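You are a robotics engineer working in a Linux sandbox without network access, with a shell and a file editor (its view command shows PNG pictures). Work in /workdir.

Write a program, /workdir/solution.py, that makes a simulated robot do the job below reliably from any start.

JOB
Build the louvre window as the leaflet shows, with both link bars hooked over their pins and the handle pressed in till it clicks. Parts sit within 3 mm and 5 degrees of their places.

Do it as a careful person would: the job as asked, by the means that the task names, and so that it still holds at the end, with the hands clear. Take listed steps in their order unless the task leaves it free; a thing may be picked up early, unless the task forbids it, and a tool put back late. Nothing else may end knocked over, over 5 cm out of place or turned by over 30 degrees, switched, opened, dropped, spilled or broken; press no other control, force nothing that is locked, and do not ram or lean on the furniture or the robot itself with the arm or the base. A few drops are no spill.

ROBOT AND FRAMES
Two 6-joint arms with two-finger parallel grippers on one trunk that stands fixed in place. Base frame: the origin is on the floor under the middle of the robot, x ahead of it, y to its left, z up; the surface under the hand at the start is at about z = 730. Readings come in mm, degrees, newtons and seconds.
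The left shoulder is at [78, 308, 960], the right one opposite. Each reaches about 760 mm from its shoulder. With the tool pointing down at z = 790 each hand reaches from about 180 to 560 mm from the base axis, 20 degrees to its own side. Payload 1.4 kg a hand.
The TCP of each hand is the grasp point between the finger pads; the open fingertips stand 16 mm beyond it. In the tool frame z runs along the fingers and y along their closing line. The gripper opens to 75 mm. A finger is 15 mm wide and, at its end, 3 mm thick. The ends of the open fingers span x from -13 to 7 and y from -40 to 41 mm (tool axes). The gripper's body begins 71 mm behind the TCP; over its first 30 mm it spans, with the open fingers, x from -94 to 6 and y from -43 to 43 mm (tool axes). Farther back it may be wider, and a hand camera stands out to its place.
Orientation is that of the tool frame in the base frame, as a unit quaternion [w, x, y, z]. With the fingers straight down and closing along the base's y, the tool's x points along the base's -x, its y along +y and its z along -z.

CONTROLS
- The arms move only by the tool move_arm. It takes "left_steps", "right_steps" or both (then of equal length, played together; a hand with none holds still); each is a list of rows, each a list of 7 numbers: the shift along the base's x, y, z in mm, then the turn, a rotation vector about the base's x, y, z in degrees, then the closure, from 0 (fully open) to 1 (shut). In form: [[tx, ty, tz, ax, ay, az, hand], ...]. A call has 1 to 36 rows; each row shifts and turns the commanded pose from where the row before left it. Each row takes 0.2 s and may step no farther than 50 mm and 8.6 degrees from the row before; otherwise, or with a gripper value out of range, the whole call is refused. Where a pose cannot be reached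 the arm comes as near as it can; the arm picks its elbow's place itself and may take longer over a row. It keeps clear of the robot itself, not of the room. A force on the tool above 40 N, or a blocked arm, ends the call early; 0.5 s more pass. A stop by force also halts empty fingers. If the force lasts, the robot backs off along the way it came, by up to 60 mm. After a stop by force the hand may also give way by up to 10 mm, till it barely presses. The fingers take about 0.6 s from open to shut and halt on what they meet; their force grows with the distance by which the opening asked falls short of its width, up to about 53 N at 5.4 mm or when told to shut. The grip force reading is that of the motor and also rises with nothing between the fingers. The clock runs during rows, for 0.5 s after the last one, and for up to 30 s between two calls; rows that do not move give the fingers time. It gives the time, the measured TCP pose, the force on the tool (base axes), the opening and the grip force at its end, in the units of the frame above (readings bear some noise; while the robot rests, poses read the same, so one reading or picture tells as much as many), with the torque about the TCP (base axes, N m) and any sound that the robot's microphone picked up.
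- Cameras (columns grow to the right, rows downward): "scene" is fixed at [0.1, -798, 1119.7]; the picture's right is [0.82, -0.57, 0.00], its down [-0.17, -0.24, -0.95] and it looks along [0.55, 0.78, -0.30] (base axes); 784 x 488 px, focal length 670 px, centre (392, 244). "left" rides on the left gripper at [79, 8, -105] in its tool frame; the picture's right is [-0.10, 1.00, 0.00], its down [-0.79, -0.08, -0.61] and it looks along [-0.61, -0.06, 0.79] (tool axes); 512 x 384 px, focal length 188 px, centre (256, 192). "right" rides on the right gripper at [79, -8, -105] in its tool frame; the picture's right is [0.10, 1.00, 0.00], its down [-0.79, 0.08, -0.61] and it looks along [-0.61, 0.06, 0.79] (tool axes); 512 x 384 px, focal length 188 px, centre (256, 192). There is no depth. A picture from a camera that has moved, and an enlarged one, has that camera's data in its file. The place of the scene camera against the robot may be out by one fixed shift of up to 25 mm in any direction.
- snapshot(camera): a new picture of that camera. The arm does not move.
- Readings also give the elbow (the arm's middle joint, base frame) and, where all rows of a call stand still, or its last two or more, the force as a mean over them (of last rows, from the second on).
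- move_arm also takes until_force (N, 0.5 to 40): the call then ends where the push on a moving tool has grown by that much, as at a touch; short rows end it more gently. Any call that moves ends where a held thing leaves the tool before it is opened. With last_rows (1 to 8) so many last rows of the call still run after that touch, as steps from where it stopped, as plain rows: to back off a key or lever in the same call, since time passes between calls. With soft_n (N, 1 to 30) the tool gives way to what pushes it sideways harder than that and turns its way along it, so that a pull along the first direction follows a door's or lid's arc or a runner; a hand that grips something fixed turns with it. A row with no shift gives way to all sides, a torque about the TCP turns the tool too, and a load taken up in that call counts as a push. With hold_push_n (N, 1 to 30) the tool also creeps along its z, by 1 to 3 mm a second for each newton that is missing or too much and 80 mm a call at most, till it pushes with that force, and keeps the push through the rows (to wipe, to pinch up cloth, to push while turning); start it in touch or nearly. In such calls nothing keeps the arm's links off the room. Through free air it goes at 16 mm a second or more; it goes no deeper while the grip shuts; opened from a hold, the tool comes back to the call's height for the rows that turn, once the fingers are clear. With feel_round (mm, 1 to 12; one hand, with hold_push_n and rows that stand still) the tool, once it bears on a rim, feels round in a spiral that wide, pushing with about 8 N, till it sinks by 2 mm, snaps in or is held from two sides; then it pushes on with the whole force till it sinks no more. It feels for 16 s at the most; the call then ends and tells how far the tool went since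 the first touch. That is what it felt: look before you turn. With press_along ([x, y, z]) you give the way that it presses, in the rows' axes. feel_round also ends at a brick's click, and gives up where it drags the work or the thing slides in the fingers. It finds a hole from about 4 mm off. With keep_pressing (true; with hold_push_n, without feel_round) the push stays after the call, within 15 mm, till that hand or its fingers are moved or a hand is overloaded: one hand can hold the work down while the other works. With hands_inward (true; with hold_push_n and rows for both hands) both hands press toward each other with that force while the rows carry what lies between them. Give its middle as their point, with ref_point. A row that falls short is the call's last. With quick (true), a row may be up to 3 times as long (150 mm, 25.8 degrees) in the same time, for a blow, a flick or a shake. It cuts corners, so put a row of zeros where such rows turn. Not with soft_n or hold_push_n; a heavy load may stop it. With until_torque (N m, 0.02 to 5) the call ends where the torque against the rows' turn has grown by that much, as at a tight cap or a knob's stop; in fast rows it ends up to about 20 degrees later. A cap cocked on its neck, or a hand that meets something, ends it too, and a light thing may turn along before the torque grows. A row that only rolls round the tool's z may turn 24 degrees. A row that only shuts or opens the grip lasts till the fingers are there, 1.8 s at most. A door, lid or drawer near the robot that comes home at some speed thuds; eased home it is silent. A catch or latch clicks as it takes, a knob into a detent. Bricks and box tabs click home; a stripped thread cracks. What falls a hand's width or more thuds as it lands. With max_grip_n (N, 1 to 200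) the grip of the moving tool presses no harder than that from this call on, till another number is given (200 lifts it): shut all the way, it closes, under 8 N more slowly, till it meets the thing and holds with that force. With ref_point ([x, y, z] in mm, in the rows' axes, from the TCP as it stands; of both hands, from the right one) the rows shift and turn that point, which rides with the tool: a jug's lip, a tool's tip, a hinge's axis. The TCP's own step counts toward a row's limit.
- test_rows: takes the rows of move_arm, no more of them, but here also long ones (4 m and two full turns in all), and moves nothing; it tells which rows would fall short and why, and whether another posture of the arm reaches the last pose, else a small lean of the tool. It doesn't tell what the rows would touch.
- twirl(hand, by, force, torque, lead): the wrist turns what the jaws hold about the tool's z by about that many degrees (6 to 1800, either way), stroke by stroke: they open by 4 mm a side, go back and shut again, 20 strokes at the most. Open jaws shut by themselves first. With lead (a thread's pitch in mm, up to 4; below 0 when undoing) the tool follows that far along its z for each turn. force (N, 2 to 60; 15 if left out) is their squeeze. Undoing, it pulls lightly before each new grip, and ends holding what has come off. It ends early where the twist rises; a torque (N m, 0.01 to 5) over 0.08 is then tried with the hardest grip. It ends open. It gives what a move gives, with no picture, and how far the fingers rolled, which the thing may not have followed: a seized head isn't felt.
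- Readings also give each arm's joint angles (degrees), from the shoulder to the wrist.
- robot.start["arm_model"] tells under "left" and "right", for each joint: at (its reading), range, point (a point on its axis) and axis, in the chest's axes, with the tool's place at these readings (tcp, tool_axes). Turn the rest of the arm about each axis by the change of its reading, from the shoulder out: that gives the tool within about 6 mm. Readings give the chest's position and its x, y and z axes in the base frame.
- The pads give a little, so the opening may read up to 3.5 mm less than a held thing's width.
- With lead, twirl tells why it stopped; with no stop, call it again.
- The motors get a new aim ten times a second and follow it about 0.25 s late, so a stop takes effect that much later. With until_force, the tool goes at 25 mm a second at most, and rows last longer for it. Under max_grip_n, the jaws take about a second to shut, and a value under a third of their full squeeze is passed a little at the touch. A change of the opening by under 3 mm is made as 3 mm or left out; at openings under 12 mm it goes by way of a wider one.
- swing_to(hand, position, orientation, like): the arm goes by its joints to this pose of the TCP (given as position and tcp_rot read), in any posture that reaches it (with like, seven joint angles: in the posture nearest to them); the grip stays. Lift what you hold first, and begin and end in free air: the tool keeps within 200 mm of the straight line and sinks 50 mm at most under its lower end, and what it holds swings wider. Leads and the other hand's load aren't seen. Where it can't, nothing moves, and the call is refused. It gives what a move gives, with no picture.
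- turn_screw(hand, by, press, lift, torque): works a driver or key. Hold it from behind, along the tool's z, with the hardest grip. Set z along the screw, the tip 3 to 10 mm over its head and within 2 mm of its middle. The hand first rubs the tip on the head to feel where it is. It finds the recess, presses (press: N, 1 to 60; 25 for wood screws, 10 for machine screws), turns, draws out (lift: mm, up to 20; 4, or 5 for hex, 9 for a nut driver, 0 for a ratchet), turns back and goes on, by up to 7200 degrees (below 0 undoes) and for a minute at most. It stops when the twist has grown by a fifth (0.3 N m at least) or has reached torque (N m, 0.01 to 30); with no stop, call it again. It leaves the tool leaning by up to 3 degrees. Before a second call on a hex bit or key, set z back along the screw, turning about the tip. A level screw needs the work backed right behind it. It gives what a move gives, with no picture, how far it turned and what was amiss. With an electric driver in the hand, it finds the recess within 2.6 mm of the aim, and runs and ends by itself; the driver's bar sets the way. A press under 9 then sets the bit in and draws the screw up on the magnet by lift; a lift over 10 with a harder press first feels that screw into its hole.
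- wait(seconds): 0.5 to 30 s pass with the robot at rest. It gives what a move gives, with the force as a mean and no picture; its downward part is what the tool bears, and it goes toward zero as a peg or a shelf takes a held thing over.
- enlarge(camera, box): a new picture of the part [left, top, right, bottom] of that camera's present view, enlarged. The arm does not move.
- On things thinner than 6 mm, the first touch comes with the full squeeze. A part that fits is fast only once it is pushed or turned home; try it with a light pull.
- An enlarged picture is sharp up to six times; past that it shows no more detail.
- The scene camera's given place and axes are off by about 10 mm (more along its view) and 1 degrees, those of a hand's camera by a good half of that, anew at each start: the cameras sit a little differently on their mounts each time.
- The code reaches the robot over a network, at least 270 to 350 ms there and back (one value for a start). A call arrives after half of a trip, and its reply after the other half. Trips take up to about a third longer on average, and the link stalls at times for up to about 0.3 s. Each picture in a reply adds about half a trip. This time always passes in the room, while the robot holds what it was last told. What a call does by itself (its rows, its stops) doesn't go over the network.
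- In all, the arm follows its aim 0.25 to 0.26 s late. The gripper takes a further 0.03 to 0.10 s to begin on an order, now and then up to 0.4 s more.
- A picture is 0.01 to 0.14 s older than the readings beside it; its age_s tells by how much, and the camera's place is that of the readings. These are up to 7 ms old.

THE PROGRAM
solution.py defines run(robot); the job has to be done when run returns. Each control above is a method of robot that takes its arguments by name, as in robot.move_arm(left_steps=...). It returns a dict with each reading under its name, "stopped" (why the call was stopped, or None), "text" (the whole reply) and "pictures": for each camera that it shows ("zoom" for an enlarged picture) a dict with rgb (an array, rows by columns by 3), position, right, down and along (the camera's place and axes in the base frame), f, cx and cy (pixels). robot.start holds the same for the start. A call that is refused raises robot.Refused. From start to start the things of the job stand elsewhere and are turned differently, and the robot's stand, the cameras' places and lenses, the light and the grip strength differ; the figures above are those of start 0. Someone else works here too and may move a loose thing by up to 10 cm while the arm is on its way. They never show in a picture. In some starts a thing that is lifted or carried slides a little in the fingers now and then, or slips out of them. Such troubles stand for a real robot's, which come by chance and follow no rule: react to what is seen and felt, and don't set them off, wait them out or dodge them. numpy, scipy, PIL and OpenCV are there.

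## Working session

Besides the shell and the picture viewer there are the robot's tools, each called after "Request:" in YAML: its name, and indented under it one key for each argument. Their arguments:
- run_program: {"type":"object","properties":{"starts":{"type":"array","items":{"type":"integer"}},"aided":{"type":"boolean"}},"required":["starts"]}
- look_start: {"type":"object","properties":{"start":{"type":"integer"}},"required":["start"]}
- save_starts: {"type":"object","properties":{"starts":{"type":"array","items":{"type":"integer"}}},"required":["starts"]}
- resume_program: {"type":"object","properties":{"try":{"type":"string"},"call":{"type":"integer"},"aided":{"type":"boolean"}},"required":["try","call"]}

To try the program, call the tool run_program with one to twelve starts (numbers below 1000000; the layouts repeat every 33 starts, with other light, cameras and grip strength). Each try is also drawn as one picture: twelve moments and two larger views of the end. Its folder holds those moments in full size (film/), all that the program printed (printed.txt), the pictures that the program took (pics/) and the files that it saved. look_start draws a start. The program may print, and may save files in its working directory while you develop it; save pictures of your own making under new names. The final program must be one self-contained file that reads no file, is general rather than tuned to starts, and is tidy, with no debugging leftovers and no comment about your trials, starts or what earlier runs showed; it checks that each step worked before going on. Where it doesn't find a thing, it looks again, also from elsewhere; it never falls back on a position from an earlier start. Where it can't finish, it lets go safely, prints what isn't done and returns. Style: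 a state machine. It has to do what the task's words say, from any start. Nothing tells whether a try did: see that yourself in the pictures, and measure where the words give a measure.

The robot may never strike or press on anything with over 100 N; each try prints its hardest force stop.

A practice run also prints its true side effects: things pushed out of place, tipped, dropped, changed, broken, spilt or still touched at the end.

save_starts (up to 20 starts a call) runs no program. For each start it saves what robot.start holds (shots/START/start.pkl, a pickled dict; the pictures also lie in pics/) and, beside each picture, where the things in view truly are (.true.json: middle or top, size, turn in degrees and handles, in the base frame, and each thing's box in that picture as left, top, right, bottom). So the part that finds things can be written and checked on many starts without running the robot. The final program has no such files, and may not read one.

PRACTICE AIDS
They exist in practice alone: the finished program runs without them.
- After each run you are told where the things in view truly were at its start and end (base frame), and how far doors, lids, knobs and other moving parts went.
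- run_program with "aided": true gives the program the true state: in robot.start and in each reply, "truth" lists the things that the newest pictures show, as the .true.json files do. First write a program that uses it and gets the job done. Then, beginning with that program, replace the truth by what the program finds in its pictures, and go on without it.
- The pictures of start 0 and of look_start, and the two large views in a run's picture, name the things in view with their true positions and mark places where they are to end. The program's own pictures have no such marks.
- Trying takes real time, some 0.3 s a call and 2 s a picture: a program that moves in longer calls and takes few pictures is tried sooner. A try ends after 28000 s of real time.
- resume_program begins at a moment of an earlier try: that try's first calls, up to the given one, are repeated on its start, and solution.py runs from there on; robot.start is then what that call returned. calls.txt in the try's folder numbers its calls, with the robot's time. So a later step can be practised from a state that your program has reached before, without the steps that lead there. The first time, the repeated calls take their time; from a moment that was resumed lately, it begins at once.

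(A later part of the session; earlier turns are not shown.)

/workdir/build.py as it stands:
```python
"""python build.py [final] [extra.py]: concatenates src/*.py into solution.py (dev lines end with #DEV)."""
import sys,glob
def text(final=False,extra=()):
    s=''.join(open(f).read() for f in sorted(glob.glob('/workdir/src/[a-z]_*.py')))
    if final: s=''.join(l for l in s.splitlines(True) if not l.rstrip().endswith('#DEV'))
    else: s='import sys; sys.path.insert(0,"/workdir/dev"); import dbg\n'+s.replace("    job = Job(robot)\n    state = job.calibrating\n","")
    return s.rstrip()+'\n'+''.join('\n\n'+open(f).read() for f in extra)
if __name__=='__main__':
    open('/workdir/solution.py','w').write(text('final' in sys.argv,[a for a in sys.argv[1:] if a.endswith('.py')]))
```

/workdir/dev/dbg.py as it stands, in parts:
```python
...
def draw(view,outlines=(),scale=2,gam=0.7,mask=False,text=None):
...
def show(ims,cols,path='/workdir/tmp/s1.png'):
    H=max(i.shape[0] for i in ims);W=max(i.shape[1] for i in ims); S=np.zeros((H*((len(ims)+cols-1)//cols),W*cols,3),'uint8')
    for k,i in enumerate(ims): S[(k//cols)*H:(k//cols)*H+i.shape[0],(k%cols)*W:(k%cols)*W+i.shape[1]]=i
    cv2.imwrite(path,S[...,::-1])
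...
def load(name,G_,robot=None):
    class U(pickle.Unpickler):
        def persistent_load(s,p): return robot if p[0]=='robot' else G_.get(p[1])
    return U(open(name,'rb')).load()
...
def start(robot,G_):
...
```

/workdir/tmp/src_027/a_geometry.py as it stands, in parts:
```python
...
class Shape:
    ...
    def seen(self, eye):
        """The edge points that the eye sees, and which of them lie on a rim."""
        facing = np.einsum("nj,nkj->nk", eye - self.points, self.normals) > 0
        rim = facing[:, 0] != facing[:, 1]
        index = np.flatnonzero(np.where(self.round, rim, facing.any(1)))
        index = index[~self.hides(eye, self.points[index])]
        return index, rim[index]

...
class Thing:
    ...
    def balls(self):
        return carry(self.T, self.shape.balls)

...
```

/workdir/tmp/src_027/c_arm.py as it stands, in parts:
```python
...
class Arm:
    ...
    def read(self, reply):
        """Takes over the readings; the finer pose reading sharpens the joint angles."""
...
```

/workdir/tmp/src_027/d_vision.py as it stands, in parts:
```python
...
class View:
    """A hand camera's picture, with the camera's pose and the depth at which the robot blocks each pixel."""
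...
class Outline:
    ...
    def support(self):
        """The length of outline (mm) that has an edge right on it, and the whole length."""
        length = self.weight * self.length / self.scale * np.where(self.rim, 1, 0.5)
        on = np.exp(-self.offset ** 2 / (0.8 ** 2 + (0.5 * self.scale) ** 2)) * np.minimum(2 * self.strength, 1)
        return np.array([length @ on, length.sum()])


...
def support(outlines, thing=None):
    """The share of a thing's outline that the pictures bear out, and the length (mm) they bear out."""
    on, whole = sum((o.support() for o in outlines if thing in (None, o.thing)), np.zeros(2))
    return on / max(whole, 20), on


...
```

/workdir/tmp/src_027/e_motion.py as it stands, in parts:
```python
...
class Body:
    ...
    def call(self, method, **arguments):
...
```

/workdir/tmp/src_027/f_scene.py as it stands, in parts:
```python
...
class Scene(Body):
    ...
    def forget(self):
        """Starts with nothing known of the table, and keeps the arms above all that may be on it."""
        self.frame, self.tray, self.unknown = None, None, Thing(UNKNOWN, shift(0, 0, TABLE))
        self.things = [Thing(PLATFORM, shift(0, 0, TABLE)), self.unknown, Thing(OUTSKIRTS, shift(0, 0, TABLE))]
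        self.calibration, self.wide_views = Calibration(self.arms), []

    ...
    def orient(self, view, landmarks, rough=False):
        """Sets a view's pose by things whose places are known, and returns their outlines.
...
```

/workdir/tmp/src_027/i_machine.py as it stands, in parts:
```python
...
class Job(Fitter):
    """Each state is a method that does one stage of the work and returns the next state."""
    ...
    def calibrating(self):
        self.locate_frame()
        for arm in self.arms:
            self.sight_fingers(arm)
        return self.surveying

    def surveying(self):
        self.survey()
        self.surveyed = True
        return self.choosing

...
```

```bash
cd /workdir; cat src/h_skills.py; cat src/i_machine.py
```

```text
# ---------------------------------------------------------------- handling parts

ON_TABLE = np.array([3, 3, 2.5, 2.5, 2.5, 3])
IN_HAND = np.array([4, 0.7, 4, 0.8, 5, 0.8])
IN_SEAT = np.array([1.5, 1.5, 3, 2, 2, 2])
SIGHT_DOUBT = np.array([1.0, 1.0, 1.0, 0.3, 0.3, 0.3])
HOVER = 5.0
PECKS = ((0, 0), (0, 1.5), (0, -1.5), (1.3, 0), (-1.3, 0))


def squared(grip, grasp):
    """A part's pose in the hand once the pads have turned it flat and brought it to the middle."""
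    axis = grip[:3, np.abs(grip[1, :3]).argmax()]
    spin = Rotation.align_vectors([[0, np.sign(axis[1]), 0]], [axis])[0].as_rotvec(degrees=True)
    grip = nudge(grip, [0, 0, 0, *spin], PAD)
    return shift(0, -put(grip @ grasp, PAD)[1], 0) @ grip


class Fitter(Planner):
    """Picks parts up, passes them from hand to hand, and seats them."""

    def reach(self, arm, tool):
        """Takes the hand to a pose in free air; the other arm steps aside if it is in the way."""
        other, q = self.other(arm), self.line(arm, tool, tool)[0]
        if between(self.balls(arm, fill([arm.q, q], 12)), self.balls(other)).min() < 60:
            self.travel({other: REST, arm: q})
        else:
            self.travel({arm: q})

    def back_off(self, arm, distance=BACK_OFF):
        """Draws the hand back along its fingers, as far as the arm can."""
        tools = arm.tool @ shift(0, 0, -np.linspace(0, distance, 9))
        self.glide(arm, tools[np.isfinite(arm.ik(tools, margin=-1.5)[:, 0]).cumprod().sum() - 1], speed=20)

    def lift_clear(self, arm, least=0.0):
        """Lifts the hand straight up till it and its load are clear of all things, or as far as the arm can.

        A load that is caught is put back and let go.
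        """
        start, heights = arm.tool, np.arange(least, 130, 10)
        q = arm.ik(shift(0, 0, heights) @ start, margin=-1)
        q = q[:np.isfinite(q[:, 0]).cumprod().sum()]
        height = heights[np.minimum(self.clearance(self.balls(arm, q)), 12).argmax()] if len(q) else 0
        if height:
            self.glide(arm, shift(0, 0, height) @ start, speed=12)
        if arm.held and arm.tool[2, 3] < start[2, 3] + height - 12:
            self.glide(arm, start, speed=8, trust=0)
            self.let_go(arm, 8)
            self.frame.merit = 0.0
            raise Setback("the part is caught")

    def release(self, arm, spare=12.0):
        """Opens the hand by so much on each side."""
        arm.held = None
        self.set_fingers(arm, arm.opening + 2 * spare)

    def let_go(self, arm, spare, distance=BACK_OFF):
        """Leaves the held part where it is, and draws the hand back."""
        arm.held.merit = 0.0
        self.things.append(arm.held)
        self.release(arm, spare)
        self.back_off(arm, distance)

    def make_out(self, views, part, twins, doubt, axes=np.eye(3)):
        """Sets a part's pose by the views, if need be turned to a twin's; returns how well they bear it out."""
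        start, trials = part.T, []
        for k, twin in enumerate([np.eye(4), *twins]):
            part.T = start @ twin
            outlines = refit(views, part, doubt, self.random, axes, self.solids())
            share, length = support(outlines)
            trials.append((share * min(length / 100, 1) - 0.04 * bool(k), part.T, outlines))
            if trials[0][0] > 0.8:
                break
        share, part.T, outlines = max(trials, key=lambda trial: trial[0])
        dbg.fit("part %s" % np.round([100 * t[0] for t in trials]), outlines, part, start, self.frame if len(views) > 1 else None)  #DEV
        return share

    def close_in(self, arm, part, grasp, width):
        """Takes the open hand in to the grasp and shuts it."""
        goal, opening = part.T @ grasp, FULL_OPENING * (1 - arm.closure)
        self.settle(arm, goal @ shift(0, 0, -20), goal[:3, 2], within=1.8)
        self.glide(arm, goal, speed=8, trust=0)
        short = -put(inv(goal), arm.tool[:3, 3])[2]
        if short < 6:
            self.set_fingers(arm, 0)
        dbg.log("closed", arm.side, "short %.1f" % short, "width", arm.opening, width, gap(arm.tool, goal))  #DEV
        if short >= 6 or not max(width - 4.5, SHUT) < arm.opening < width + 3:
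            self.set_fingers(arm, opening)
            self.back_off(arm)
            raise Setback("the fingers did not close on the part as they should")
        arm.held, arm.width, arm.grip = part, width, squared(inv(arm.tool) @ part.T, grasp)

    def pick(self, kind, pick):
        """Picks a loose part up, after a last look from just in front of it; tells whether it lay as planned."""
        arm, part, planned = pick.arm, pick.part, pick.part.T
        part.failures += 1
        arm.closure = 1 - pick.opening / FULL_OPENING
        self.reach(arm, part.T @ pick.grasp @ shift(0, 0, -BACK_OFF))
        part.merit = self.make_out([self.look(arm, part.corners)], part, kind.twins, ON_TABLE)
        if part.merit < (0.48 if kind is BARS else SURE):
            part.T, part.merit = planned, 0.0
            raise Setback(f"the {kind.name} is not where it was")
        if norm(gap(part.T @ pick.grasp, planned @ pick.grasp)) > 14:
            return False
        part.merit = 0.0
        self.close_in(arm, part, pick.grasp, pick.width)
        self.things.remove(part)
        part.failures = 0
        self.lift_clear(arm, kind.lift)
        return True

    def drag(self, drag):
        """Drags a part over the table under the shut fingertips."""
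        arm, part = drag.arm, drag.part
        part.failures += 1
        arm.closure = 1.0
        self.reach(arm, shift(0, 0, 35) @ drag.tool)
        self.settle(arm, shift(0, 0, 6) @ drag.tool, -UP, within=2.0)
        self.glide(arm, drag.tool, speed=4, trust=0)
        part.T, part.merit = drag.motion @ part.T, 0.0
        self.bear_down(arm, drag.motion @ drag.tool, 4.0, put(arm.tool, FINGERTIP * UP))
        self.lift_clear(arm, 30)

    def lay_down(self, arm):
        """Lays the held part on a free part of the table."""
        tool = self.plan_lay_down(arm)
        self.reach(arm, shift(0, 0, 45) @ tool)
        self.glide(arm, tool, speed=8, trust=0)
        self.let_go(arm, 8)

    def hand_over(self, giver, step):
        """Passes the held part to the other hand."""
        taker, part = self.other(giver), giver.held
        grasp, width, giving, taking = self.plan_handover(giver, step)
        taker.closure = 1 - (width + 28) / FULL_OPENING
        self.travel({giver: giving, taker: taking})
        view, felt = self.look(taker, part.corners), part.T
        doubt = np.array([3, 3, 3, 2.5, 2.5, 2.5]) * (1 + part.failures / 2)
        seen = self.make_out([view], part, (), doubt) > SURE
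        self.close_in(taker, Thing(part.shape, part.T if seen else felt), grasp, width)
        taker.held = part
        self.release(giver)
        self.back_off(giver)

    # -- seating

    def goal(self, arm, step, x=0.0, y=0.0, z=0.0):
        """The tool's pose that brings the held part to this offset from its seat."""
        return self.frame.T @ step.seat @ shift(x, y, z) @ inv(arm.grip)

    def offset(self, part, step, points):
        """Where these points of a part are, from their places when it is seated."""
        return put(inv(self.frame.T @ step.seat) @ part.T, points) - points

    def height(self, part, step):
        """How far the part's tips are above their places."""
        return self.offset(part, step, step.kind.tips)[:, 2].mean()

    def watch(self, arm, step, q):
        """Joint angles from which the other hand sees the seat from the side, while this arm comes down from q."""
        watcher, seat = self.other(arm), self.frame.T @ step.seat
        points = put(seat @ shift(0, 0, step.kind.entry), step.kind.shape.corners)
        down = self.line(arm, arm.fk(q), self.goal(arm, step))[-1]
        pressing = down + arm.yielding(down, -step.kind.forces[0] * UP, arm.fk(down)[:3, 3])
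        worker = self.balls(arm, np.array([q, (q + down) / 2, down, pressing]), load=False)
        side, whim = arm.fk(q)[:3, 1], self.random.normal(0, 80 * bool(arm.held.failures), 3)
        q = self.vantage(watcher, points, (220, 400), lambda ways, _: 450 * (1 - np.abs(ways @ side)) + ways @ whim,
                         worker, skip=self.seated())
        return REST if q is None else q

    def frame_view(self, arm, landmarks):
        """A whole picture from a hand's camera with its pose set by the frame, or None if that is not seen."""
        view, trials = self.look(arm), []
        for rough in (False, True):
            outlines = self.orient(view, landmarks, rough)
            share, length = support(outlines)
            dbg.fit("frame " + arm.side, outlines, view, view.T_read)  #DEV
            trials.append((share * min(length / 400, 1), view.T))
            if trials[0][0] > 0.72:
                break
        share, view.T = max(trials, key=lambda trial: trial[0])
        return view if share > 0.52 else None

    def gauge(self, arm, step, part, doubt, twins=()):
        """Measures with both cameras where a part is against the frame, and where the frame is for this arm.

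        Returns how well the pictures bear out the part's pose.
        """
        landmarks = [self.frame, *(each for each in self.seated() if each.shape is CLIP)]
        points, guess = np.vstack([part.corners, put(self.frame.T @ step.seat, part.shape.corners)]), part.T
        wholes, closes, beliefs = [], [], []
        for each in (arm, self.other(arm)):
            whole = self.frame_view(each, landmarks)
            if whole:
                close = self.look(each, points, margin=20)
                close.T, wholes, closes = whole.T, wholes + [whole], closes + [close]
                beliefs += [Belief(whole, 4 * CAMERA_DOUBT), Belief(close, 0.15 * CAMERA_DOUBT, anchor=whole)]
            elif each is arm:
                self.frame.merit = 0.0
                raise Setback("the frame is not where it was")
        if arm.held:
            part.T = guess = closes[0].T @ inv(arm.mount()) @ arm.grip
        axes = (guess @ inv(arm.grip))[:3, :3]
        self.make_out(closes, part, twins, doubt + SIGHT_DOUBT, axes)
        beliefs.append(Belief(part, doubt, axes, anchor=closes[0]) if arm.held else Belief(part, doubt))
        outlines = adjust(wholes + closes, [*landmarks, part], beliefs, (2, 2, 1.5, 1.5, 1, 1), self.solids())
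        share, length = support([outline for outline in outlines if outline.view in closes], part)
        dbg.fit("gauge", [outline for outline in outlines if outline.view in closes], part, guess, self.frame, wholes)  #DEV
        world = arm.camera(arm.motors) @ inv(closes[0].T)
        self.move_frame(world @ self.frame.T)
        part.T = world @ part.T
        return share * min(length / 100, 1)

    def gauge_grip(self, arm, step, doubt):
        """Measures how the part sits in the hand."""
        part = arm.held
        share = self.gauge(arm, step, part, doubt)
        if share < SURE:
            share = self.gauge(arm, step, part, IN_HAND * [2.5, 1.5, 2.5, 1.5, 2.5, 1.5], step.kind.twins)
        if share < 0.5:
            raise Setback(f"the {step.kind.name} can't be made out in the hand")
        arm.grip = inv(arm.tool) @ part.T

    def hover(self, arm, step, x=0.0, y=0.0):
        """Brings the part's tips to just above the way in; a clip comes from inside the frame, along the jamb."""
        inward = float(step.kind is CLIPS)
        way = (self.frame.T @ step.seat)[:3, :3] @ unit([0.4 * inward, 0, -1])
        goal = self.goal(arm, step, x - inward, y, step.kind.entry + HOVER)
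        self.settle(arm, goal, way, 0.9, put(arm.grip, step.kind.tips))

    def line_up(self, arm, step):
        """Brings the held part over its seat and measures it there; tells whether it sits in the hand as planned."""
        kind, planned = step.kind, arm.grip
        above = self.goal(arm, step, -4.0 * (kind is CLIPS), 0, kind.rise)
        q = self.line(arm, above, above)[0]
        self.travel({self.other(arm): self.watch(arm, step, q), arm: q})
        self.gauge_grip(arm, step, IN_HAND)
        if norm(gap(arm.grip, planned)[3:]) > 12:
            return False
        for _ in range(3):
            self.hover(arm, step)
            before = self.offset(arm.held, step, kind.tips)
            self.gauge_grip(arm, step, IN_HAND / 2)
            change = self.offset(arm.held, step, kind.tips) - before
            dbg.log("change", change.ravel(), "now", self.offset(arm.held, step, kind.tips).ravel())  #DEV
            if np.abs(change).max() < 3:
                return True
        raise Setback(f"the {kind.name} does not keep still")

    def enter(self, arm, step):
        """Lowers the lined-up part into the way in; where it meets the rim, it tries a little to each side."""
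        kind, part = step.kind, arm.held
        depth = 17 if kind is BARS else 12
        for x, y in PECKS:
            miss = self.offset(part, step, kind.tips) - [x - (kind is CLIPS), y, kind.entry + HOVER]
            if norm(miss * [1, 1, 0.35]).max() > 1:
                self.hover(arm, step, x, y)
            self.glide(arm, *(self.goal(arm, step, x, y, kind.entry + z) for z in (1, -depth)), speed=4, trust=0)
            dbg.log("peck", x, y, self.offset(part, step, kind.tips).ravel(), arm.force)  #DEV
            if self.height(part, step) < kind.entry - depth + 6.5:
                return
            self.glide(arm, self.goal(arm, step, x, y, kind.entry + HOVER + 3), speed=8)
        raise Setback(f"the {kind.name} does not go in")

    def press_home(self, arm, step):
        """Lowers the part all the way and presses on it: the handle till it clicks, the others till they are down."""
        kind, part, clicks = step.kind, arm.held, self.clicks
        self.glide(arm, self.goal(arm, step), speed=9, trust=0)
        for force in kind.forces:
            self.bear_down(arm, self.goal(arm, step), force, put(part.T, kind.tips.mean(0)))
            dbg.log("pressed", force, self.clicks - clicks, self.offset(part, step, kind.tips).ravel(), arm.force)  #DEV
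            if self.clicks > clicks if kind is HANDLES else self.height(part, step) < 3:
                return
        if not (self.is_fast(arm) if kind is HANDLES else self.height(part, step) < 7):
            raise Setback(f"the {kind.name} does not go home")

    def is_fast(self, arm):
        """Tries the held part with a light pull."""
        start = arm.tool
        self.glide(arm, shift(0, 0, 16) @ start, speed=5, trust=0)
        if arm.tool[2, 3] > start[2, 3] + 6:
            return False
        self.send({arm: np.linspace(arm.aim, arm.motors, 4)[1:]})
        return True

    def check(self, arm, step, part):
        """Looks at a part that was let go in its seat; tells whether it sits there."""
        part.T = self.frame.T @ step.seat
        part.merit = self.gauge(arm, step, part, IN_SEAT)
        miss = self.offset(part, step, part.shape.corners).mean(0)
        dbg.log("seated", step.name, "%.2f" % part.merit, miss)  #DEV
        return part.merit > 0.45 and norm(miss) < 3.5


# ---------------------------------------------------------------- the state machine

PATIENCE = 30
PATIENCE = 10  #DEV
TILES = np.array([(x, y) for x in (330, 620) for y in (-430, -150, 130, 410)], float)


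class Job(Fitter):
    """Each state is a method that does one stage of the work and returns the next state."""

    def __init__(self, robot):
        super().__init__(robot)
        self.steps, self.detours = list(STEPS), 0
        self.surveyed, self.plan, self.spots = False, None, []

    @property
    def step(self):
        return self.steps[0]

    @property
    def holder(self):
        return next((arm for arm in self.arms if arm.held), None)

    def calibrating(self):
        self.locate_frame()
        for arm in self.arms:
            self.sight_fingers(arm)
        return self.surveying

    def surveying(self):
        self.survey()
        self.surveyed = True
        return self.choosing

    def relocating(self):
        self.relocate_frame()
        return self.routing if self.holder else self.choosing

    def choosing(self):
        """Decides how to get hold of a part; one that lies in the seat's way goes first."""
        shape = self.step.kind.shape
        seat = Thing(shape, self.frame.T @ self.step.seat)
        parts = [part for part in self.loose(shape) if seat.clearance(part.balls) < 10] or self.loose(shape)
        self.plan = self.choose(self.step, parts)
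        if self.plan and self.plan.part.merit < SURE:
            self.spots.insert(0, (self.plan.part.centre, shape.radius + (40 if self.plan.part.merit else 100)))
        elif self.plan and self.plan.part.failures % 4 < 3:
            return self.picking if isinstance(self.plan, Pick) else self.dragging
        elif self.plan:
            self.plan.part.failures += 1
        return self.searching

    def searching(self):
        """Looks at the next spot; with none left, at the whole table, tile by tile."""
        shape = self.step.kind.shape
        self.detours += 1
        if not self.spots:
            usual = (400, 300 if shape is SLAT else -300)
            self.spots = [(tile, 170) for tile in TILES[np.argsort(norm(TILES - usual))]]
        self.inspect(shape, *self.spots.pop(0), sum(step.kind.shape is shape for step in self.steps))
        return self.choosing

    def dragging(self):
        self.drag(self.plan)
        return self.choosing

    def picking(self):
        return self.routing if self.pick(self.step.kind, self.plan) else self.choosing

    def routing(self):
        """Decides whether this hand seats the part, passes it on, or lays it down to take it anew."""
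        arm, kind = self.holder, self.step.kind
        if arm.held.failures >= 5 and kind in (CLIPS, HANDLES):
            return self.laying_down
        costs = self.placings(arm, self.step, inv(arm.grip)[None], np.array([arm.width]))[0]
        dbg.log("routing", arm.side, costs.min())  #DEV
        if costs.min() > 200 + 100 * arm.held.failures:
            return self.passing
        arm.grip = arm.grip @ inv(kind.symmetries[costs.argmin()])
        return self.lining_up

    def passing(self):
        self.detours += 1
        self.hand_over(self.holder, self.step)
        return self.routing

    def laying_down(self):
        self.holder.held.failures = 0
        self.lay_down(self.holder)
        return self.relocating

    def lining_up(self):
        if self.line_up(self.holder, self.step):
            return self.inserting
        self.detours += 1
        return self.routing

    def inserting(self):
        arm = self.holder
        self.enter(arm, self.step)
        self.press_home(arm, self.step)
        self.plan = arm, arm.held
        self.let_go(arm, 5, 35)
        return self.checking

    def checking(self):
        arm, part = self.plan
        if not self.check(arm, self.step, part):
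            raise Setback(f"the {self.step.kind.name} does not sit in its place")
        part.seat = self.steps.pop(0).seat
        self.move_frame(levelled(self.frame.T))
        self.detours, self.spots = 0, []
        self.lift_clear(arm)
        return self.choosing if self.steps else self.parking

    def recovering(self):
        """Notes a part that has slipped out, gets the hands clear, and goes on from what is then known."""
        self.detours += 1
        for arm in self.arms:
            if arm.held and arm.opening < SHUT:
                part, arm.held = arm.held, None
                part.T, part.merit = shift(0, 0, TABLE - part.corners[:, 2].min()) @ part.T, 0.0
                self.things.append(part)
            elif arm.held:
                arm.held.failures += 1
            self.lift_clear(arm)
        if not self.surveyed:
            return self.restarting
        if not self.frame.merit:
            return self.relocating
        return self.routing if self.holder else self.choosing

    def restarting(self):
        self.forget()
        return self.calibrating

    def giving_up(self):
        self.detours = 0
        for _ in range(5):
            with contextlib.suppress(Setback):
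                if self.holder:
                    self.lay_down(self.holder)
        return self.parking

    def parking(self):
        self.travel({arm: REST for arm in self.arms})
        return None


def run(robot):
    job = Job(robot)
    state = job.calibrating
    job, state = dbg.start(robot, globals())  #DEV
    while state:
        dbg.state(job, state)  #DEV
        try:
            state = state()
        except (Setback, robot.Refused, ValueError, IndexError, cv2.error):
            dbg.setback()  #DEV
            state = None if state in (job.giving_up, job.parking) else job.recovering
        if job.detours > PATIENCE:
            state = job.giving_up
    for step in job.steps:
        print("Not done:", step.name)
```

```bash
cd /workdir; ls runs | tail -12; ls runs/027_start86; head -5 runs/027_start86/calls.txt; tail -3 runs/027_start86/calls.txt; cat dev/dbg.py | head -170; cat tmp/lg.sh
```

```text
022_start36
023_start36
024_start36
025_start36
026_start48
026_start49
026_start53
026_start56
027_start100
027_start59
027_start82
027_start86
calls.txt
film
film.png
fit
out.txt
pics
printed.txt
replies.txt
solution.py
st
1 4.4 s move_arm
2 4.7 s snapshot
3 5.3 s snapshot
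4 17.6 s move_arm
5 17.9 s snapshot
537 1416.4 s enlarge
538 1420.9 s move_arm
539 1424.2 s move_arm
import numpy as np, cv2, pickle, sys, os, time
def draw(view,outlines=(),scale=2,gam=0.7,mask=False,text=None):
    im=(255*(view.rgb/255.)**gam).astype('uint8')
    if mask: im[view.blocked<9999]=(im[view.blocked<9999]*.6+[90,0,0]).astype('uint8')
    im=cv2.resize(im,None,fx=scale,fy=scale,interpolation=cv2.INTER_CUBIC)
    for o in outlines:
        if o.view is not view: continue
        good=np.exp(-o.offset**2/(0.8**2+(0.5*o.scale)**2))*np.minimum(2*o.strength,1)>.4 if hasattr(o,'offset') else np.ones(len(o.pixels),bool)
        for p,g in zip((o.pixels+.5)*scale-.5,good): cv2.circle(im,tuple(int(round(a*16)) for a in p),int(8+4*scale),(0,255,0) if g else (255,0,255),-1,cv2.LINE_AA,4)
    if text: cv2.putText(im,text,(4,14),0,.45,(255,255,0),1,cv2.LINE_AA)
    return im
def show(ims,cols,path='/workdir/tmp/s1.png'):
    H=max(i.shape[0] for i in ims);W=max(i.shape[1] for i in ims); S=np.zeros((H*((len(ims)+cols-1)//cols),W*cols,3),'uint8')
    for k,i in enumerate(ims): S[(k//cols)*H:(k//cols)*H+i.shape[0],(k%cols)*W:(k%cols)*W+i.shape[1]]=i
    cv2.imwrite(path,S[...,::-1])
VIEWS=[]; T0=time.time(); LIVE=False
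def begin(robot):
    global LIVE; LIVE=True
    np.set_printoptions(suppress=True,linewidth=220,precision=1)
    sys.stdout=open('out.txt','w',buffering=1)
def log(*a):
    print('[%4d]'%(time.time()-T0),*a)
def seen(view):
    view.n=len(VIEWS); view.T_read=view.T.copy(); view.truth=TRUTH; VIEWS.append(view)
def moved(body,plans,done):
    if LIVE:
        for arm,rows in plans.items():
            g=arm.fk(rows[-1]); log('   move',arm.side,len(rows),'to',g[:3,3],'err',arm.tool[:3,3]-g[:3,3],'dq',arm.q-rows[-1],'F',arm.force,'w',arm.opening,'' if done else 'STOPPED')
def save(name,obj):
    import __main__,types
    class P(pickle.Pickler):
        def persistent_id(s,o):
            if type(o).__name__=='Robot' or type(o).__name__=='Mock': return ('robot',)
            if type(o).__name__=='Kind': return ('g',[k for k,v in G.items() if v is o][0])
            if isinstance(o,type) and o.__name__ in G and G[o.__name__] is o: return ('g',o.__name__)
            if type(o).__name__=='Shape':
                for k,v in G.items():
                    if v is o: return ('g',k)
            return None
    P(open(name,'wb')).dump(obj)
def load(name,G_,robot=None):
    class U(pickle.Unpickler):
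        def persistent_load(s,p): return robot if p[0]=='robot' else G_.get(p[1])
    return U(open(name,'rb')).load()
G={}
CALLS=0; TRUTH=[]; FITS=0
def called(method,reply):
    global CALLS,TRUTH; CALLS+=1
    if reply.get('truth') and reply.get('pictures'): TRUTH=reply['truth']
    t=reply.get('text','')
    if LIVE: open('replies.txt','a').write('== %d %s %s\n%s\n'%(CALLS,method,[k for k in reply if not k.startswith(('left_','right_'))],t))
    for l in t.splitlines():
        if LIVE and any(w in l for w in('heard','stopped','left the','slip')): log('   HEARD',CALLS,l[:230])
def start(robot,G_):
    global G,CALLS; G=G_; begin(robot); os.makedirs('st',exist_ok=True); os.makedirs('fit',exist_ok=True)
    if 'scene' not in (robot.start.get('pictures') or {}):
        name=open('/workdir/tmp/resume.txt').read().split()
        job,state,CALLS=load(name[0],G,robot); log('resumed',name,state,CALLS)
        for arm in job.arms: arm.read(robot.start); vars(arm).setdefault('trail',__import__('collections').deque(maxlen=16))
        for k,v in dict(detours=0,plan=None,spots=[],surveyed=True,clicks=0).items(): vars(job).setdefault(k,v)
        job.frame.merit=1.
        if len(name)>2: exec(' '.join(name[2:]),G,dict(job=job))
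        return job,getattr(job,name[1] if len(name)>1 else state)
    job=G['Job'](robot); return job,job.calibrating
def state(job,state):
    log('STATE',state.__name__,'call',CALLS,'step',12-len(job.steps))
    w=job.wide_views; job.wide_views=[]; job.calibration.cov=None
    save('st/%03d_%s.pkl'%(CALLS,state.__name__),(job,state.__name__,CALLS)); job.wide_views=w
NAME={'CLIP':'slat clip','SLAT':'glass slat','BAR':'link bar','HANDLE':'louvre handle'}
def fit(tag,outlines,item,before,frame=None,wholes=()):
    global FITS; FITS+=1
    if not LIVE: return
    sh,ln=G['support'](outlines,item if hasattr(item,'shape') else None); extra=''; views=list({id(o.view):o.view for o in outlines}.values())
    if item is None:
        for k,v in enumerate(views): cv2.imwrite('fit/%03d_%d.jpg'%(FITS,k),draw(v,outlines,1.5,text='%d %s'%(FITS,tag))[...,::-1])
        return log('FIT',FITS,tag)
    c=G['shift'](*item.shape.centre) if hasattr(item,'shape') else np.eye(4)
    if hasattr(item,'shape'):
        n=[v for k,v in NAME.items() if G[k] is item.shape][0]; T=[t for v in views for t in v.truth if t['name']==n]
        if T:
            t=min(T,key=lambda t:np.linalg.norm(item.centre-t['centre'])); e=item.centre-t['centre']; extra='| err %s'%e
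            F=[t for v in views for t in v.truth if t['name']=='louvre frame']
            if frame and F:
                Ft=G['shift'](*F[0]['centre'][:2],730)@G['turn']('z',F[0]['yaw'])
                extra='| in frame %s true %s tilt %s yaw %s'%(G['put'](G['inv'](frame.T),item.centre),G['put'](G['inv'](Ft),np.array(t['centre'],float)),t['tilt'],(t['yaw']-F[0]['yaw']+180)%360-180)
    log('FIT',FITS,tag,'%.2f %d'%(sh,ln),G['gap'](item.T@c,before@c),extra)
    for k,v in enumerate(views): cv2.imwrite('fit/%03d_%d.jpg'%(FITS,k),draw(v,outlines,1.5,text='%d %s %s'%(FITS,tag,v.arm.side))[...,::-1])
    for v in views: v.masks={}
    save('fit/%03d.pkl'%FITS,(tag,views,item,before,frame))
    if wholes: save('fit/%03d_w.pkl'%FITS,wholes)

def setback():
    import traceback
    e=sys.exc_info()[1]
    log('SETBACK',e if type(e).__name__=='Setback' else 'EXCEPTION '+traceback.format_exc())
#!/bin/bash
# lg.sh RUN [first line] [count]
grep -v "   move" /workdir/runs/$1/out.txt | sed 's/\[ */[/g; s/  */ /g; s/array(//g' | cut -c1-${W:-170} | tail -n +${2:-1} | head -${3:-400}
```

```bash
cd /workdir; cat > tmp/tm.py <<'E'
import sys,re,collections
for run in sys.argv[1:]:
    L=[(int(m[1]),m[2],int(m[3])) for m in re.finditer(r'\[\s*(\d+)\] STATE (\w+) call (\d+)',open(f'runs/{run}/out.txt').read())]
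    C={int(l.split()[0]):(float(l.split()[1]),l.split()[3]) for l in open(f'runs/{run}/calls.txt') if l.split()[0].isdigit()}
    C[0]=(0,'')
    T=collections.defaultdict(lambda:[0,0,0,0,0])
    for a,b in zip(L,L[1:]):
        t=T[a[1]]; t[0]+=1; t[1]+=b[0]-a[0]; t[2]+=C[b[2]][0]-C[a[2]][0]
        t[3]+=sum(C[k][1]=='move_arm' for k in range(a[2]+1,b[2]+1)); t[4]+=sum(C[k][1]!='move_arm' for k in range(a[2]+1,b[2]+1))
    print(run,L[-1])
    for k,v in T.items(): print('  %-12s n=%3d real %5d sim %5d moves %3d pics %3d'%(k,*v))
E
python tmp/tm.py 027_start86 027_start59; nproc; uptime
```

```text
027_start86 (2798, 'parking', 538)
  calibrating  n=  1 real    81 sim    38 moves   4 pics  10
  surveying    n=  1 real   147 sim    44 moves   5 pics  17
  choosing     n= 23 real   111 sim     0 moves   0 pics   0
  picking      n= 15 real   405 sim   362 moves  88 pics  15
  routing      n= 18 real     1 sim     0 moves   0 pics   0
  passing      n=  6 real   217 sim   123 moves  43 pics   6
  lining_up    n= 12 real   976 sim   390 moves  57 pics  96
  inserting    n= 12 real   350 sim   201 moves  94 pics   0
  checking     n= 12 real   256 sim   102 moves   3 pics  48
  searching    n=  7 real   212 sim   124 moves  21 pics  21
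  dragging     n=  1 real    28 sim    24 moves   6 pics   0
  recovering   n=  3 real     0 sim     0 moves   0 pics   0
  relocating   n=  2 real    13 sim     8 moves   2 pics   2
027_start59 (2151, 'parking', 419)
  calibrating  n=  1 real    84 sim    41 moves   4 pics  10
  surveying    n=  1 real   146 sim    44 moves   5 pics  17
  choosing     n= 21 real   105 sim     0 moves   0 pics   0
  picking      n= 16 real   480 sim   395 moves  83 pics  16
  routing      n= 13 real     0 sim     0 moves   0 pics   0
  lining_up    n=  8 real   546 sim   227 moves  36 pics  61
  inserting    n=  7 real   235 sim   143 moves  69 pics   0
  checking     n=  6 real   102 sim    41 moves   0 pics  24
  passing      n=  5 real   196 sim    97 moves  36 pics   5
  recovering   n= 10 real    23 sim    17 moves   9 pics   0
  relocating   n=  6 real    65 sim    36 moves   8 pics   6
  dragging     n=  1 real    23 sim    23 moves   6 pics   0
  searching    n=  4 real   145 sim    65 moves  12 pics  12
  giving_up    n=  1 real     0 sim     0 moves   0 pics   0
2
 18:13:19 up  8:58,  0 users,  load average: 0.03, 0.07, 0.35
```

```bash
cd /workdir; W=190 tmp/lg.sh 027_start82 1 62; echo ......; W=190 tmp/lg.sh 027_start82 120 36
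```

```text
[1] STATE calibrating call 0 step 0
[14] match [562, 549, 361]
[14] frame 0.7011578457204225 1904.956880140119 [np.float32(1.2627342), np.float32(0.16029671)] [443.9 112.4 730. ]
[16] match [555]
[17] sight right 0 0.70 1906 [-4.3 16.1 5.3 -2.9 -0.4 -0.4]
[19] match [967]
[21] sight left 1 0.81 2556 [-13.1 -15.4 2. 3.3 -2.8 -4.3]
[40] match [855]
[41] sight right 2 0.74 2099 [0.7 -2.1 -3.3 0.6 -0.3 -0.4]
[42] match [945]
[43] sight left 3 0.72 2313 [-10.4 -5.6 6.3 0. 0.1 0.6]
[58] match [881]
[59] sight right 4 0.80 2673 [-1.3 -7. -1.7 0.3 1.2 0.8]
[61] match [1055]
[62] sight left 5 0.88 3003 [0.7 -2.9 1.4 0. 0.1 -0.3]
[76] match [978]
[77] sight right 6 0.72 2233 [-2.5 1.5 -0.1 0.3 -0.4 0.2]
[78] match [1021]
[79] sight left 7 0.80 2695 [-0.4 -0.7 -1. 0.3 0.3 -0. ]
[85] fingers left (np.float64(0.8833670978965152), np.float64(73.59214360003651)) [-0.3 0.9 -0.3 0. -0.2 0.2]
[88] fingers right (np.float64(0.9031525096037378), np.float64(76.00718188361738)) [-0.5 2.5 -0.3 0.2 -0.1 0.6]
[88] STATE surveying call 14 step 0
[96] sight right 10 0.63 1302 [1.5 0.8 -1.8 0.3 -0.1 -0.3]
[103] sight left 12 0.85 2644 [0.3 -0.4 1.6 -0.1 0.2 -0. ]
[117] sight right 15 0.55 1627 [1.7 -2.7 3.5 0.8 -0.7 -0. ]
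[123] sight left 17 0.80 2561 [0.4 -0.7 0.9 -0. -0.3 0.1]
[138] sight right 20 0.81 843 [2.9 1.1 9.7 0.2 -0.9 -0.2]
[144] sight left 22 0.81 1079 [0.3 4.1 1.3 -0.7 0.1 -0.2]
[159] standing pale [([656.6, -630.5, 730. , 0. , 0. , 0. ]), 0.8), ([634.8, 115.5, 730. , -0. , 0. , 0.1]), 0.64)]
[188] standing green [([459.6, 347.7, 735.3, 0.1, 1.1, 0.4]), 0.81), ([462.4, 414.2, 735.7, 6.8, -0.4, 0.2]), 0.64), ([460.6, 292.7, 734.9, 0.3, -0.2, 0.3]), 0.5)]
[197] standing orange [([459.3, -162.1, 730. , 0. , 0. , -176.9]), 0.33)]
[198] sight right 11 0.48 651 [-0.9 -7.4 -2.8 -0.9 0. 1.8]
[199] sight right 14 0.54 621 [-1.7 -9.5 -3.7 -0.7 -0.1 2. ]
[200] sight right 16 0.43 509 [3.6 -3.3 2.4 0.1 -1.2 0.6]
[202] sight right 19 0.28 330 [-1.8 -4.6 -1.6 0.1 -1.9 0.6]
[203] sight right 21 0.53 817 [4.7 -6.6 0.7 0.2 -2. 2.2]
[204] sight right 24 0.54 780 [5. -7.1 2.2 0.1 -2. 2.3]
[206] sight right 25 0.60 642 [4.4 -7.5 0.1 0. -1.1 2.2]
[207] sight right 26 0.54 591 [-1.6 -10.6 -3.9 -0.3 -0.3 2.5]
[223] standing gleaming []
[258] stray [535.6 -361. 737.8] 0.73 0.52 1319 [-0. 1. -0.2]
[258] stray [322.9 -224. 736.2] 0.69 0.59 1386 [0. 1. 0.1]
[258] stray [195.7 -79.1 767.1] 0.66 0.32 349 [-1. -0.1 -0.3]
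[258] stray [547.4 -90.5 742.1] 0.62 0.36 825 [0.8 0.6 0. ]
[258] stray [292.9 -133.9 753. ] 0.55 0.31 481 [0.2 0.9 0.4]
[258] stray [432.2 -403.9 744.2] 0.55 0.28 747 [0.9 0.5 0. ]
[258] stray [186.5 -174.5 761.9] 0.46 0.41 437 [0.3 -1. 0. ]
[259] FIT 1 strays
[259] STATE choosing call 36 step 0
[272] picks [('left', [323., -224., 736.]), 302, 42), ('right', [323., -224., 736.]), 212, 42), ('right', [536., -361., 738.]), 173, 71), ('right', [187., -174., 762.]), 237, 114)]
[272] STATE searching call 36 step 0
[320] stray [445. -403.7 740. ] 1.00 0.63 992 [0.1 1. 0. ]
[320] stray [544.6 -361.1 738.7] 0.83 0.51 660 [0.1 1. -0. ]
[320] FIT 2 strays
[320] STATE choosing call 42 step 0
[331] picks [('left', [323., -224., 736.]), 302, 42), ('right', [323., -224., 736.]), 212, 42), ('right', [187., -174., 762.]), 237, 114), ('right', [445., -404., 740.]), 172, 27), ('right',
[331] STATE picking call 42 step 0
[343] FIT 3 part [85.] 0.85 407 [-0.4 -0.1 -0.8 -1.4 -0.4 0.2] | err [-0.4 -2.7 1.2]
[352] closed right short 1.5 width 32.0 32.5 [-0.1 0.2 1.3 0.2 0.1 -0. ]
[355] STATE routing call 49 step 0
[356] routing right inf
[356] STATE passing call 49 step 0
......
[606] FIT 32 frame right 0.55 1043 [-43.8 -3.7 14.6 -0.2 -0.3 -2.3] 
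[611] FIT 33 part [75.] 0.75 622 [-1.3 -0.1 -0.3 -0.2 -0.6 -0.2] | in frame [-104.2 88.4 81.7] true [-105.6 88.2 81. ] tilt 0 yaw -180.0
[612] FIT 34 gauge 0.75 650 [-0.9 0.5 -0.5 -0.4 -0.4 -0.5] | in frame [-104.6 87.9 81.5] true [-105.6 88.2 81. ] tilt 0 yaw -180.0
[612] change [-0.4 -0.5 -0.5] now [-2. 0. 31.5]
[612] STATE inserting call 104 step 0
[621] peck 0 0 [-0. 0.1 14.1] [-0.3 -1. 0.7]
[631] pressed 7 0 [0.4 0.2 0.9] [-4.7 2.3 0.7]
[634] STATE checking call 111 step 0
[636] FIT 35 frame left 0.67 861 [1.4 0.1 -0.7 0.2 0.1 0.5] 
[637] match [503]
[637] FIT 36 frame left 0.68 863 [1.8 -0.8 -1.4 0.3 0. 0.7] 
[642] FIT 37 frame right 0.70 1123 [1.6 -3.6 12.4 -0.2 0.8 -0.2] 
[643] match [360]
[644] FIT 38 frame right 0.55 948 [34.5 -8.3 14.4 -0.2 2.8 4.8] 
[648] FIT 39 part [72.] 0.72 640 [-0.5 -0.5 1.2 0.2 -0.5 -0.1] | in frame [-106.2 88.5 51.2] true [-106.6 88.2 50. ] tilt 0 yaw -180.0
[649] FIT 40 gauge 0.76 708 [-0.3 0. 1. -0.1 -0.3 -0.4] | in frame [-106.4 88. 51. ] true [-106.6 88.2 50. ] tilt 0 yaw -180.0
[649] seated a clip in the jamb without the bush 0.76 [-0.3 0. 1. ]
[649] STATE choosing call 115 step 1
[655] picks [('left', [323., -224., 736.]), 314, 42), ('right', [323., -224., 736.]), 196, 42), ('right', [187., -174., 762.]), 221, 114), ('right', [545., -361., 739.]), 169, 31)]
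[655] STATE picking call 115 step 1
[668] FIT 41 part [82.] 0.82 296 [-1.6 0.3 -1.8 1. -0.2 0. ] | err [-1. -2.9 -1.1]
[676] closed right short 3.1 width 32.0 32.5 [2.3 -0.1 2.9 0.2 -0. -0.2]
[679] STATE routing call 121 step 1
[679] routing right inf
[679] STATE passing call 121 step 1
[706] FIT 42 part [76.] 0.76 238 [-2.4 0.2 4.1 -0.5 0.5 -0.7] | err [-3.7 -0. 3.6]
[715] closed left short 0.2 width 11.3 12.0 [-0.8 -0.7 -0.1 -0. 0.1 -0. ]
[720] STATE routing call 129 step 1
[720] routing left 35.156649241336254
[720] STATE lining_up call 129 step 1
[735] FIT 43 frame left 0.67 1273 [-3.1 -1.5 -1.9 -0. -0.1 -0.2] 
[736] match [524]
[736] FIT 44 frame left 0.64 1210 [-0.3 -4.8 -0.5 0.5 0.6 0.3] 
[744] FIT 45 frame right 0.68 1991 [-0.6 -0.2 1.4 0.1 0. 0.3] 
[744] match [715]
[745] FIT 46 frame right 0.68 1989 [-0.4 -0.2 1.1 0.1 0.1 0.3] 
```

```bash
cd /workdir; head -c 2600 runs/027_start82/replies.txt; ls runs/027_start82/pics | head -8; cat runs/027_start82/pics/002_right.json; cat dev/S.py; cat tmp/ed.py; ls runs/026_start49 | head -20
```

```text
== 1 move_arm ['stopped', 'text', 'time', "left joints allow a turn about the tool's z of", "right joints allow a turn about the tool's z of", 'chest position', 'chest axes', 'truth', 'pictures']
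time: 4.4
left_position: [418.7, 320.1, 948.4]
left_tcp_rot: [0.273, 0.681, -0.576, 0.361]
left_contact_force: [0.1, -0.7, 0.4]
left_ft_torque: [0.06, 0.04, -0.08]
left_width: 74.9
left_grasp_force: 0.0
left_joint angles: [-28.5, 33.3, 0.0, 93.8, 73.3, 39.1, 61.3]
left_elbow: [205.0, 379.1, 1180.9]
right_position: [358.6, -173.5, 1012.1]
right_tcp_rot: [0.313, -0.572, 0.756, 0.063]
right_contact_force: [0.7, -0.4, 0.8]
right_ft_torque: [0.0, 0.09, -0.03]
right_width: 74.9
right_grasp_force: 0.1
right_joint angles: [20.1, -12.9, 0.0, 113.8, 45.4, 73.3, -49.0]
right_elbow: [22.9, -312.9, 1217.0]
left joints allow a turn about the tool's z of: [190.0, -50.0]
right joints allow a turn about the tool's z of: [180.0, -70.0]
chest position: [-0.1, -0.1, 960.1]
chest axes: [[1.0, 0.0, 0.0], [0.0, 1.0, 0.0], [0.0, 0.0, 1.0]]
== 2 snapshot ['stopped', 'text', 'taken', 'truth', 'pictures']
taken
== 3 snapshot ['stopped', 'text', 'taken', 'truth', 'pictures']
taken
== 4 move_arm ['stopped', 'text', 'time', "left joints allow a turn about the tool's z of", "right joints allow a turn about the tool's z of", 'chest position', 'chest axes', 'truth', 'pictures']
time: 17.3
left_position: [381.3, 251.9, 979.1]
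left_tcp_rot: [0.112, 0.639, 0.739, -0.183]
left_contact_force: [-0.7, -0.1, -2.6]
left_ft_torque: [-0.04, 0.0, 0.04]
left_width: 74.9
left_grasp_force: 0.1
left_joint angles: [3.2, 15.7, 0.0, 86.4, 80.7, 65.4, -79.0]
left_elbow: [150.7, 295.1, 1213.9]
right_position: [455.0, -62.3, 980.9]
right_tcp_rot: [0.196, -0.593, 0.742, 0.243]
right_contact_force: [-2.7, -1.5, -0.4]
right_ft_torque: [0.02, -0.01, -0.03]
right_width: 74.9
right_grasp_force: 0.2
right_joint angles: [23.2, 34.4, 0.0, 61.8, 67.5, 57.1, -49.2]
right_elbow: [215.0, -232.9, 1177.9]
left joints allow a turn about the tool's z of: [30.0, -210.0]
right joints allow a turn about the tool's z of: [170.0, -60.0]
chest position: [-0.1, -0.1, 960.1]
chest axes: [[1.0, 0.0, 0.0], [0.0, 1.0, 0.0], [0.0, 0.0, 1.0]]
== 5 snapshot ['stopped', 'text', 'taken', 'truth', 'pictures']
taken
== 6 snapshot ['stopped', 'text', 'taken', 'truth', 'pictures']
taken
== 7 move_arm ['stopped', 'text', 'time', "left joints allow a turn about the tool's z of", "right joints allow a turn about the tool's z of", 'chest position', 'chest axes', 'truth', 'pictures']
time: 26.0
left_position: [395.0, 282.1, 983.8]
left_tcp_rot: [0.054, 0.02000_left.json
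000_left.png
000_right.json
000_right.png
000_scene.json
000_scene.png
002_right.json
002_right.png
{"position": [312.0, -289.5, 1053.4], "right": [-0.914, 0.2567, -0.3143], "down": [-0.1966, 0.3974, 0.8963], "along": [0.355, 0.8811, -0.3127], "f": 188.0, "cx": 256.0, "cy": 192.0, "age_s": 0.039}import sys; sys.path.insert(0,'/workdir')
import build as _b
exec(compile(_b.text(),'/workdir/tmp/_all.py','exec'),globals()); open('/workdir/tmp/_all.py','w').write(_b.text())
np.set_printoptions(suppress=True,linewidth=200,precision=2)
def sub(f,a,b,c=1):
    f='/workdir/src/'+f if not f.startswith('/') else f
    s=open(f).read(); assert a in s,(f,a); open(f,'w').write(s.replace(a,b) if c==0 else s.replace(a,b,c))
def cut(f,a,b,new):
    """replaces from the start of a up to the start of b"""
    f='/workdir/src/'+f; s=open(f).read(); i=s.index(a); j=s.index(b,i+1) if b else len(s); open(f,'w').write(s[:i]+new+s[j:])
calls.txt
film
film.png
fit
out.txt
pics
printed.txt
replies.txt
solution.py
st
```

```bash
cd /workdir; cat > dev/replay.py <<'E'
"""replays the recorded replies of a run: job=replay.job(SS,run); job.calibrating(); job.surveying()"""
import re,json,glob,ast,numpy as np,cv2,os,pickle
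def pic(path):
    d=json.load(open(path[:-4]+'.json')); d['rgb']=cv2.imread(path)[...,::-1].copy(); return d
def blocks(run):
    out=[]
    for b in open(f'/workdir/runs/{run}/replies.txt').read().split('== ')[1:]:
        h,*ls=b.splitlines(); n,m=int(h.split()[0]),h.split()[1]; r={'text':'\n'.join(ls),'stopped':None,'n':n,'method':m}
        for l in ls:
            k,_,v=l.partition(': ')
            try: r[k]=ast.literal_eval(v)
            except Exception: pass
        if m!='move_arm':
            p=glob.glob(f'/workdir/runs/{run}/pics/{n:03d}_*.png')[0]; r['pictures']={os.path.basename(p)[4:-4]:pic(p)}
        out.append(r)
    return out
class Mock:
    Refused=KeyError
    def __init__(s,run):
        s.B=blocks(run); s.k=0; n=int(run.split('start')[1])
        s.start=pickle.load(open(f'/workdir/shots/{n}/start.pkl','rb')) if os.path.exists(f'/workdir/shots/{n}/start.pkl') else None
        if s.start is None: raise SystemExit('save_starts %d first'%n)
    def next(s,**a):
        r=s.B[s.k]; s.k+=1; return r
    move_arm=snapshot=enlarge=next
def job(SS,run):
    rb=Mock(run); J=SS.Job(rb)
    def travel(*a):
        while rb.B[rb.k]['method']=='move_arm': J.call('move_arm')
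    J.visit=travel; J.travel=travel
    def look(arm,points=None,margin=12):
        r=J.call('snapshot'); v=SS.View(list(r['pictures'].values())[0],arm,np.vstack([J.balls(e,load=False) for e in J.arms])); SS.dbg.seen(v); return v
    J.look=look
    return J
E
ls shots | tr '\n' ' '; ls shots/0; python - <<'E'
import pickle
d=pickle.load(open('/workdir/shots/0/start.pkl','rb')); print(d.keys())
E
```

```text
0 1 10 11 12 13 14 15 16 17 18 19 2 20 21 22 23 24 25 26 27 28 29 3 30 31 32 33 34 35 4 5 6 66 67 7 8 9 pics
start.pkl
dict_keys(['stopped', 'text', 'time', 'left_position', 'left_tcp_rot', 'left_contact_force', 'left_ft_torque', 'left_width', 'left_grasp_force', 'left_joint angles', 'left_elbow', 'right_position', 'right_tcp_rot', 'right_contact_force', 'right_ft_torque', 'right_width', 'right_grasp_force', 'right_joint angles', 'right_elbow', 'chest position', 'chest axes', 'pictures', 'arm_model'])
```

```bash
cd /workdir; python - <<'E'
s=open('dev/replay.py').read()
a=s.index("        s.B=blocks(run)"); b=s.index("    def next")
s=s[:a]+"        s.B=blocks(run); s.k=0\n"+s[b:]
s=s.replace("rb=Mock(run); J=SS.Job(rb)","rb=Mock(run); SS.dbg.G=vars(SS); J=SS.dbg.load(f'/workdir/runs/{run}/st/000_calibrating.pkl',vars(SS),rb)[0]; J.forget(); SS.dbg.VIEWS.clear()")
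open('dev/replay.py','w').write(s)
E
cat > tmp/rp1.py <<'E'
import sys; sys.path.insert(0,'dev')
from S import *
import S as SS, replay
J=replay.job(SS,sys.argv[1])
J.calibrating()
V=dbg.VIEWS
ims=[]
for k in (0,2,4,6):
    v=V[k]; o=J.orient(v,[J.frame]); ims.append(dbg.draw(v,o,1.8,text='%d %.2f'%(k,support(o)[0])))
dbg.show(ims,2)
for a in J.arms: print(a.errors)
print(J.calibration.chi, J.frame.T)
E
python tmp/rp1.py 027_start82 | tail -12
```

```text
Traceback (most recent call last):
  File "/workdir/tmp/rp1.py", line 4, in <module>
    J=replay.job(SS,sys.argv[1])
  File "/workdir/dev/replay.py", line 25, in job
    rb=Mock(run); SS.dbg.G=vars(SS); J=SS.dbg.load(f'/workdir/runs/{run}/st/000_calibrating.pkl',vars(SS),rb)[0]; J.forget(); SS.dbg.VIEWS.clear()
  File "/workdir/dev/replay.py", line 20, in __init__
    s.B=blocks(run); s.k=0
        ~~~~~~^^^^^
  File "/workdir/dev/replay.py", line 14, in blocks
    p=glob.glob(f'/workdir/runs/{run}/pics/{n:03d}_*.png')[0]; r['pictures']={os.path.basename(p)[4:-4]:pic(p)}
      ~~~~~~~~~~~~~~~~~~~~~~~~~~~~~~~~~~~~~~~~~~~~~~~~~~~~^^^
IndexError: list index out of range
```

```bash
cd /workdir; ls runs/027_start82/pics/*.png | xargs -n1 basename | tr '\n' ' ' | cut -c1-1500; echo; grep -c . runs/027_start82/calls.txt; grep -vc move_arm runs/027_start82/calls.txt; ls runs/027_start82/pics/*.png | wc -l
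```

```text
000_left.png 000_right.png 000_scene.png 002_right.png 003_left.png 007_right.png 008_left.png 011_right.png 012_left.png 015_right.png 016_left.png 017_zoom.png 018_zoom.png 021_right.png 022_zoom.png 023_left.png 024_zoom.png 025_zoom.png 028_right.png 029_zoom.png 030_left.png 031_zoom.png 032_zoom.png 035_right.png 036_zoom.png 037_left.png 038_zoom.png 039_zoom.png 042_zoom.png 044_zoom.png 047_zoom.png 049_zoom.png 052_zoom.png 055_zoom.png 064_zoom.png 072_left.png 073_zoom.png 074_right.png 075_zoom.png 082_left.png 083_zoom.png 084_right.png 085_zoom.png 101_left.png 102_zoom.png 103_right.png 104_zoom.png 108_zoom.png 115_left.png 116_zoom.png 117_right.png 118_zoom.png 122_left.png 123_zoom.png 124_right.png 125_zoom.png 134_left.png 135_zoom.png 136_right.png 137_zoom.png 140_zoom.png 148_zoom.png 156_left.png 157_zoom.png 158_right.png 159_zoom.png 164_left.png 165_zoom.png 166_right.png 167_zoom.png 180_left.png 181_zoom.png 182_right.png 183_zoom.png 185_zoom.png 187_zoom.png 190_zoom.png 192_zoom.png 199_zoom.png 207_zoom.png 209_zoom.png 211_zoom.png 214_zoom.png 216_zoom.png 218_zoom.png 220_zoom.png 223_zoom.png 225_zoom.png 227_zoom.png 229_zoom.png 231_zoom.png 234_zoom.png 236_zoom.png 238_zoom.png 240_zoom.png 246_zoom.png 255_zoom.png 263_left.png 264_zoom.png 265_right.png 266_zoom.png 270_left.png 271_zoom.png 272_right.png 273_zoom.png 280_left.png 281_zoom.png 282_right.png 283_zoom.png 286_zoom.png 292_zoom.png 300_right.png 301_zoom.png 302_left.

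433
182
185
```

```bash
cd /workdir; python - <<'E'
s=open('dev/replay.py').read()
s=s.replace("    out=[]\n","    out=[]; P=[p for p in sorted(glob.glob(f'/workdir/runs/{run}/pics/*.png')) if '/000_' not in p]\n")
s=s.replace("p=glob.glob(f'/workdir/runs/{run}/pics/{n:03d}_*.png')[0];","p=P.pop(0);")
s=s.replace("        out.append(r)\n","        out.append(r)\n        if n>90: break\n")
open('dev/replay.py','w').write(s)
E
python tmp/rp1.py 027_start82 | tail -12
```

```text
[  12] match [979]
[  12] sight right 6 0.71 2224 [-2.19  1.4  -0.1   0.3  -0.4   0.22]
[  13] match [1023]
[  14] sight left 7 0.79 2694 [-0.06 -0.67 -1.04  0.32  0.32 -0.05]
[  14] fingers left (np.float64(0.8822646895843229), np.float64(73.45370573384011)) [-0.57  0.76 -0.5  -0.03 -0.05  0.19]
[  14] fingers right (np.float64(0.9102827659891878), np.float64(76.71228888171113)) [-0.01  1.95  0.08  0.08 -0.37  0.39]
[ 0.68 -0.08  0.22 -1.42  2.22 -2.33  0.46 -0.37 -6.59 -2.09 -0.64  0.14 -0.41 -3.08  4.12 -8.35 -0.23 -0.08  0.21]
[ 0.08  0.18 -0.11  1.09  0.28 -4.01  0.35 -0.07  3.77  2.42  1.11  0.04  0.21 -6.26  4.02  9.83  0.83 -0.65 -0.14]
[0.06 3.72 9.9  2.48 1.61 0.84 0.16 1.08 3.22 2.07 7.57 2.34] [[ -1.    -0.01   0.   446.88]
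 [  0.01  -1.     0.   110.29]
 [  0.     0.     1.   730.  ]
 [  0.     0.     0.     1.  ]]
```

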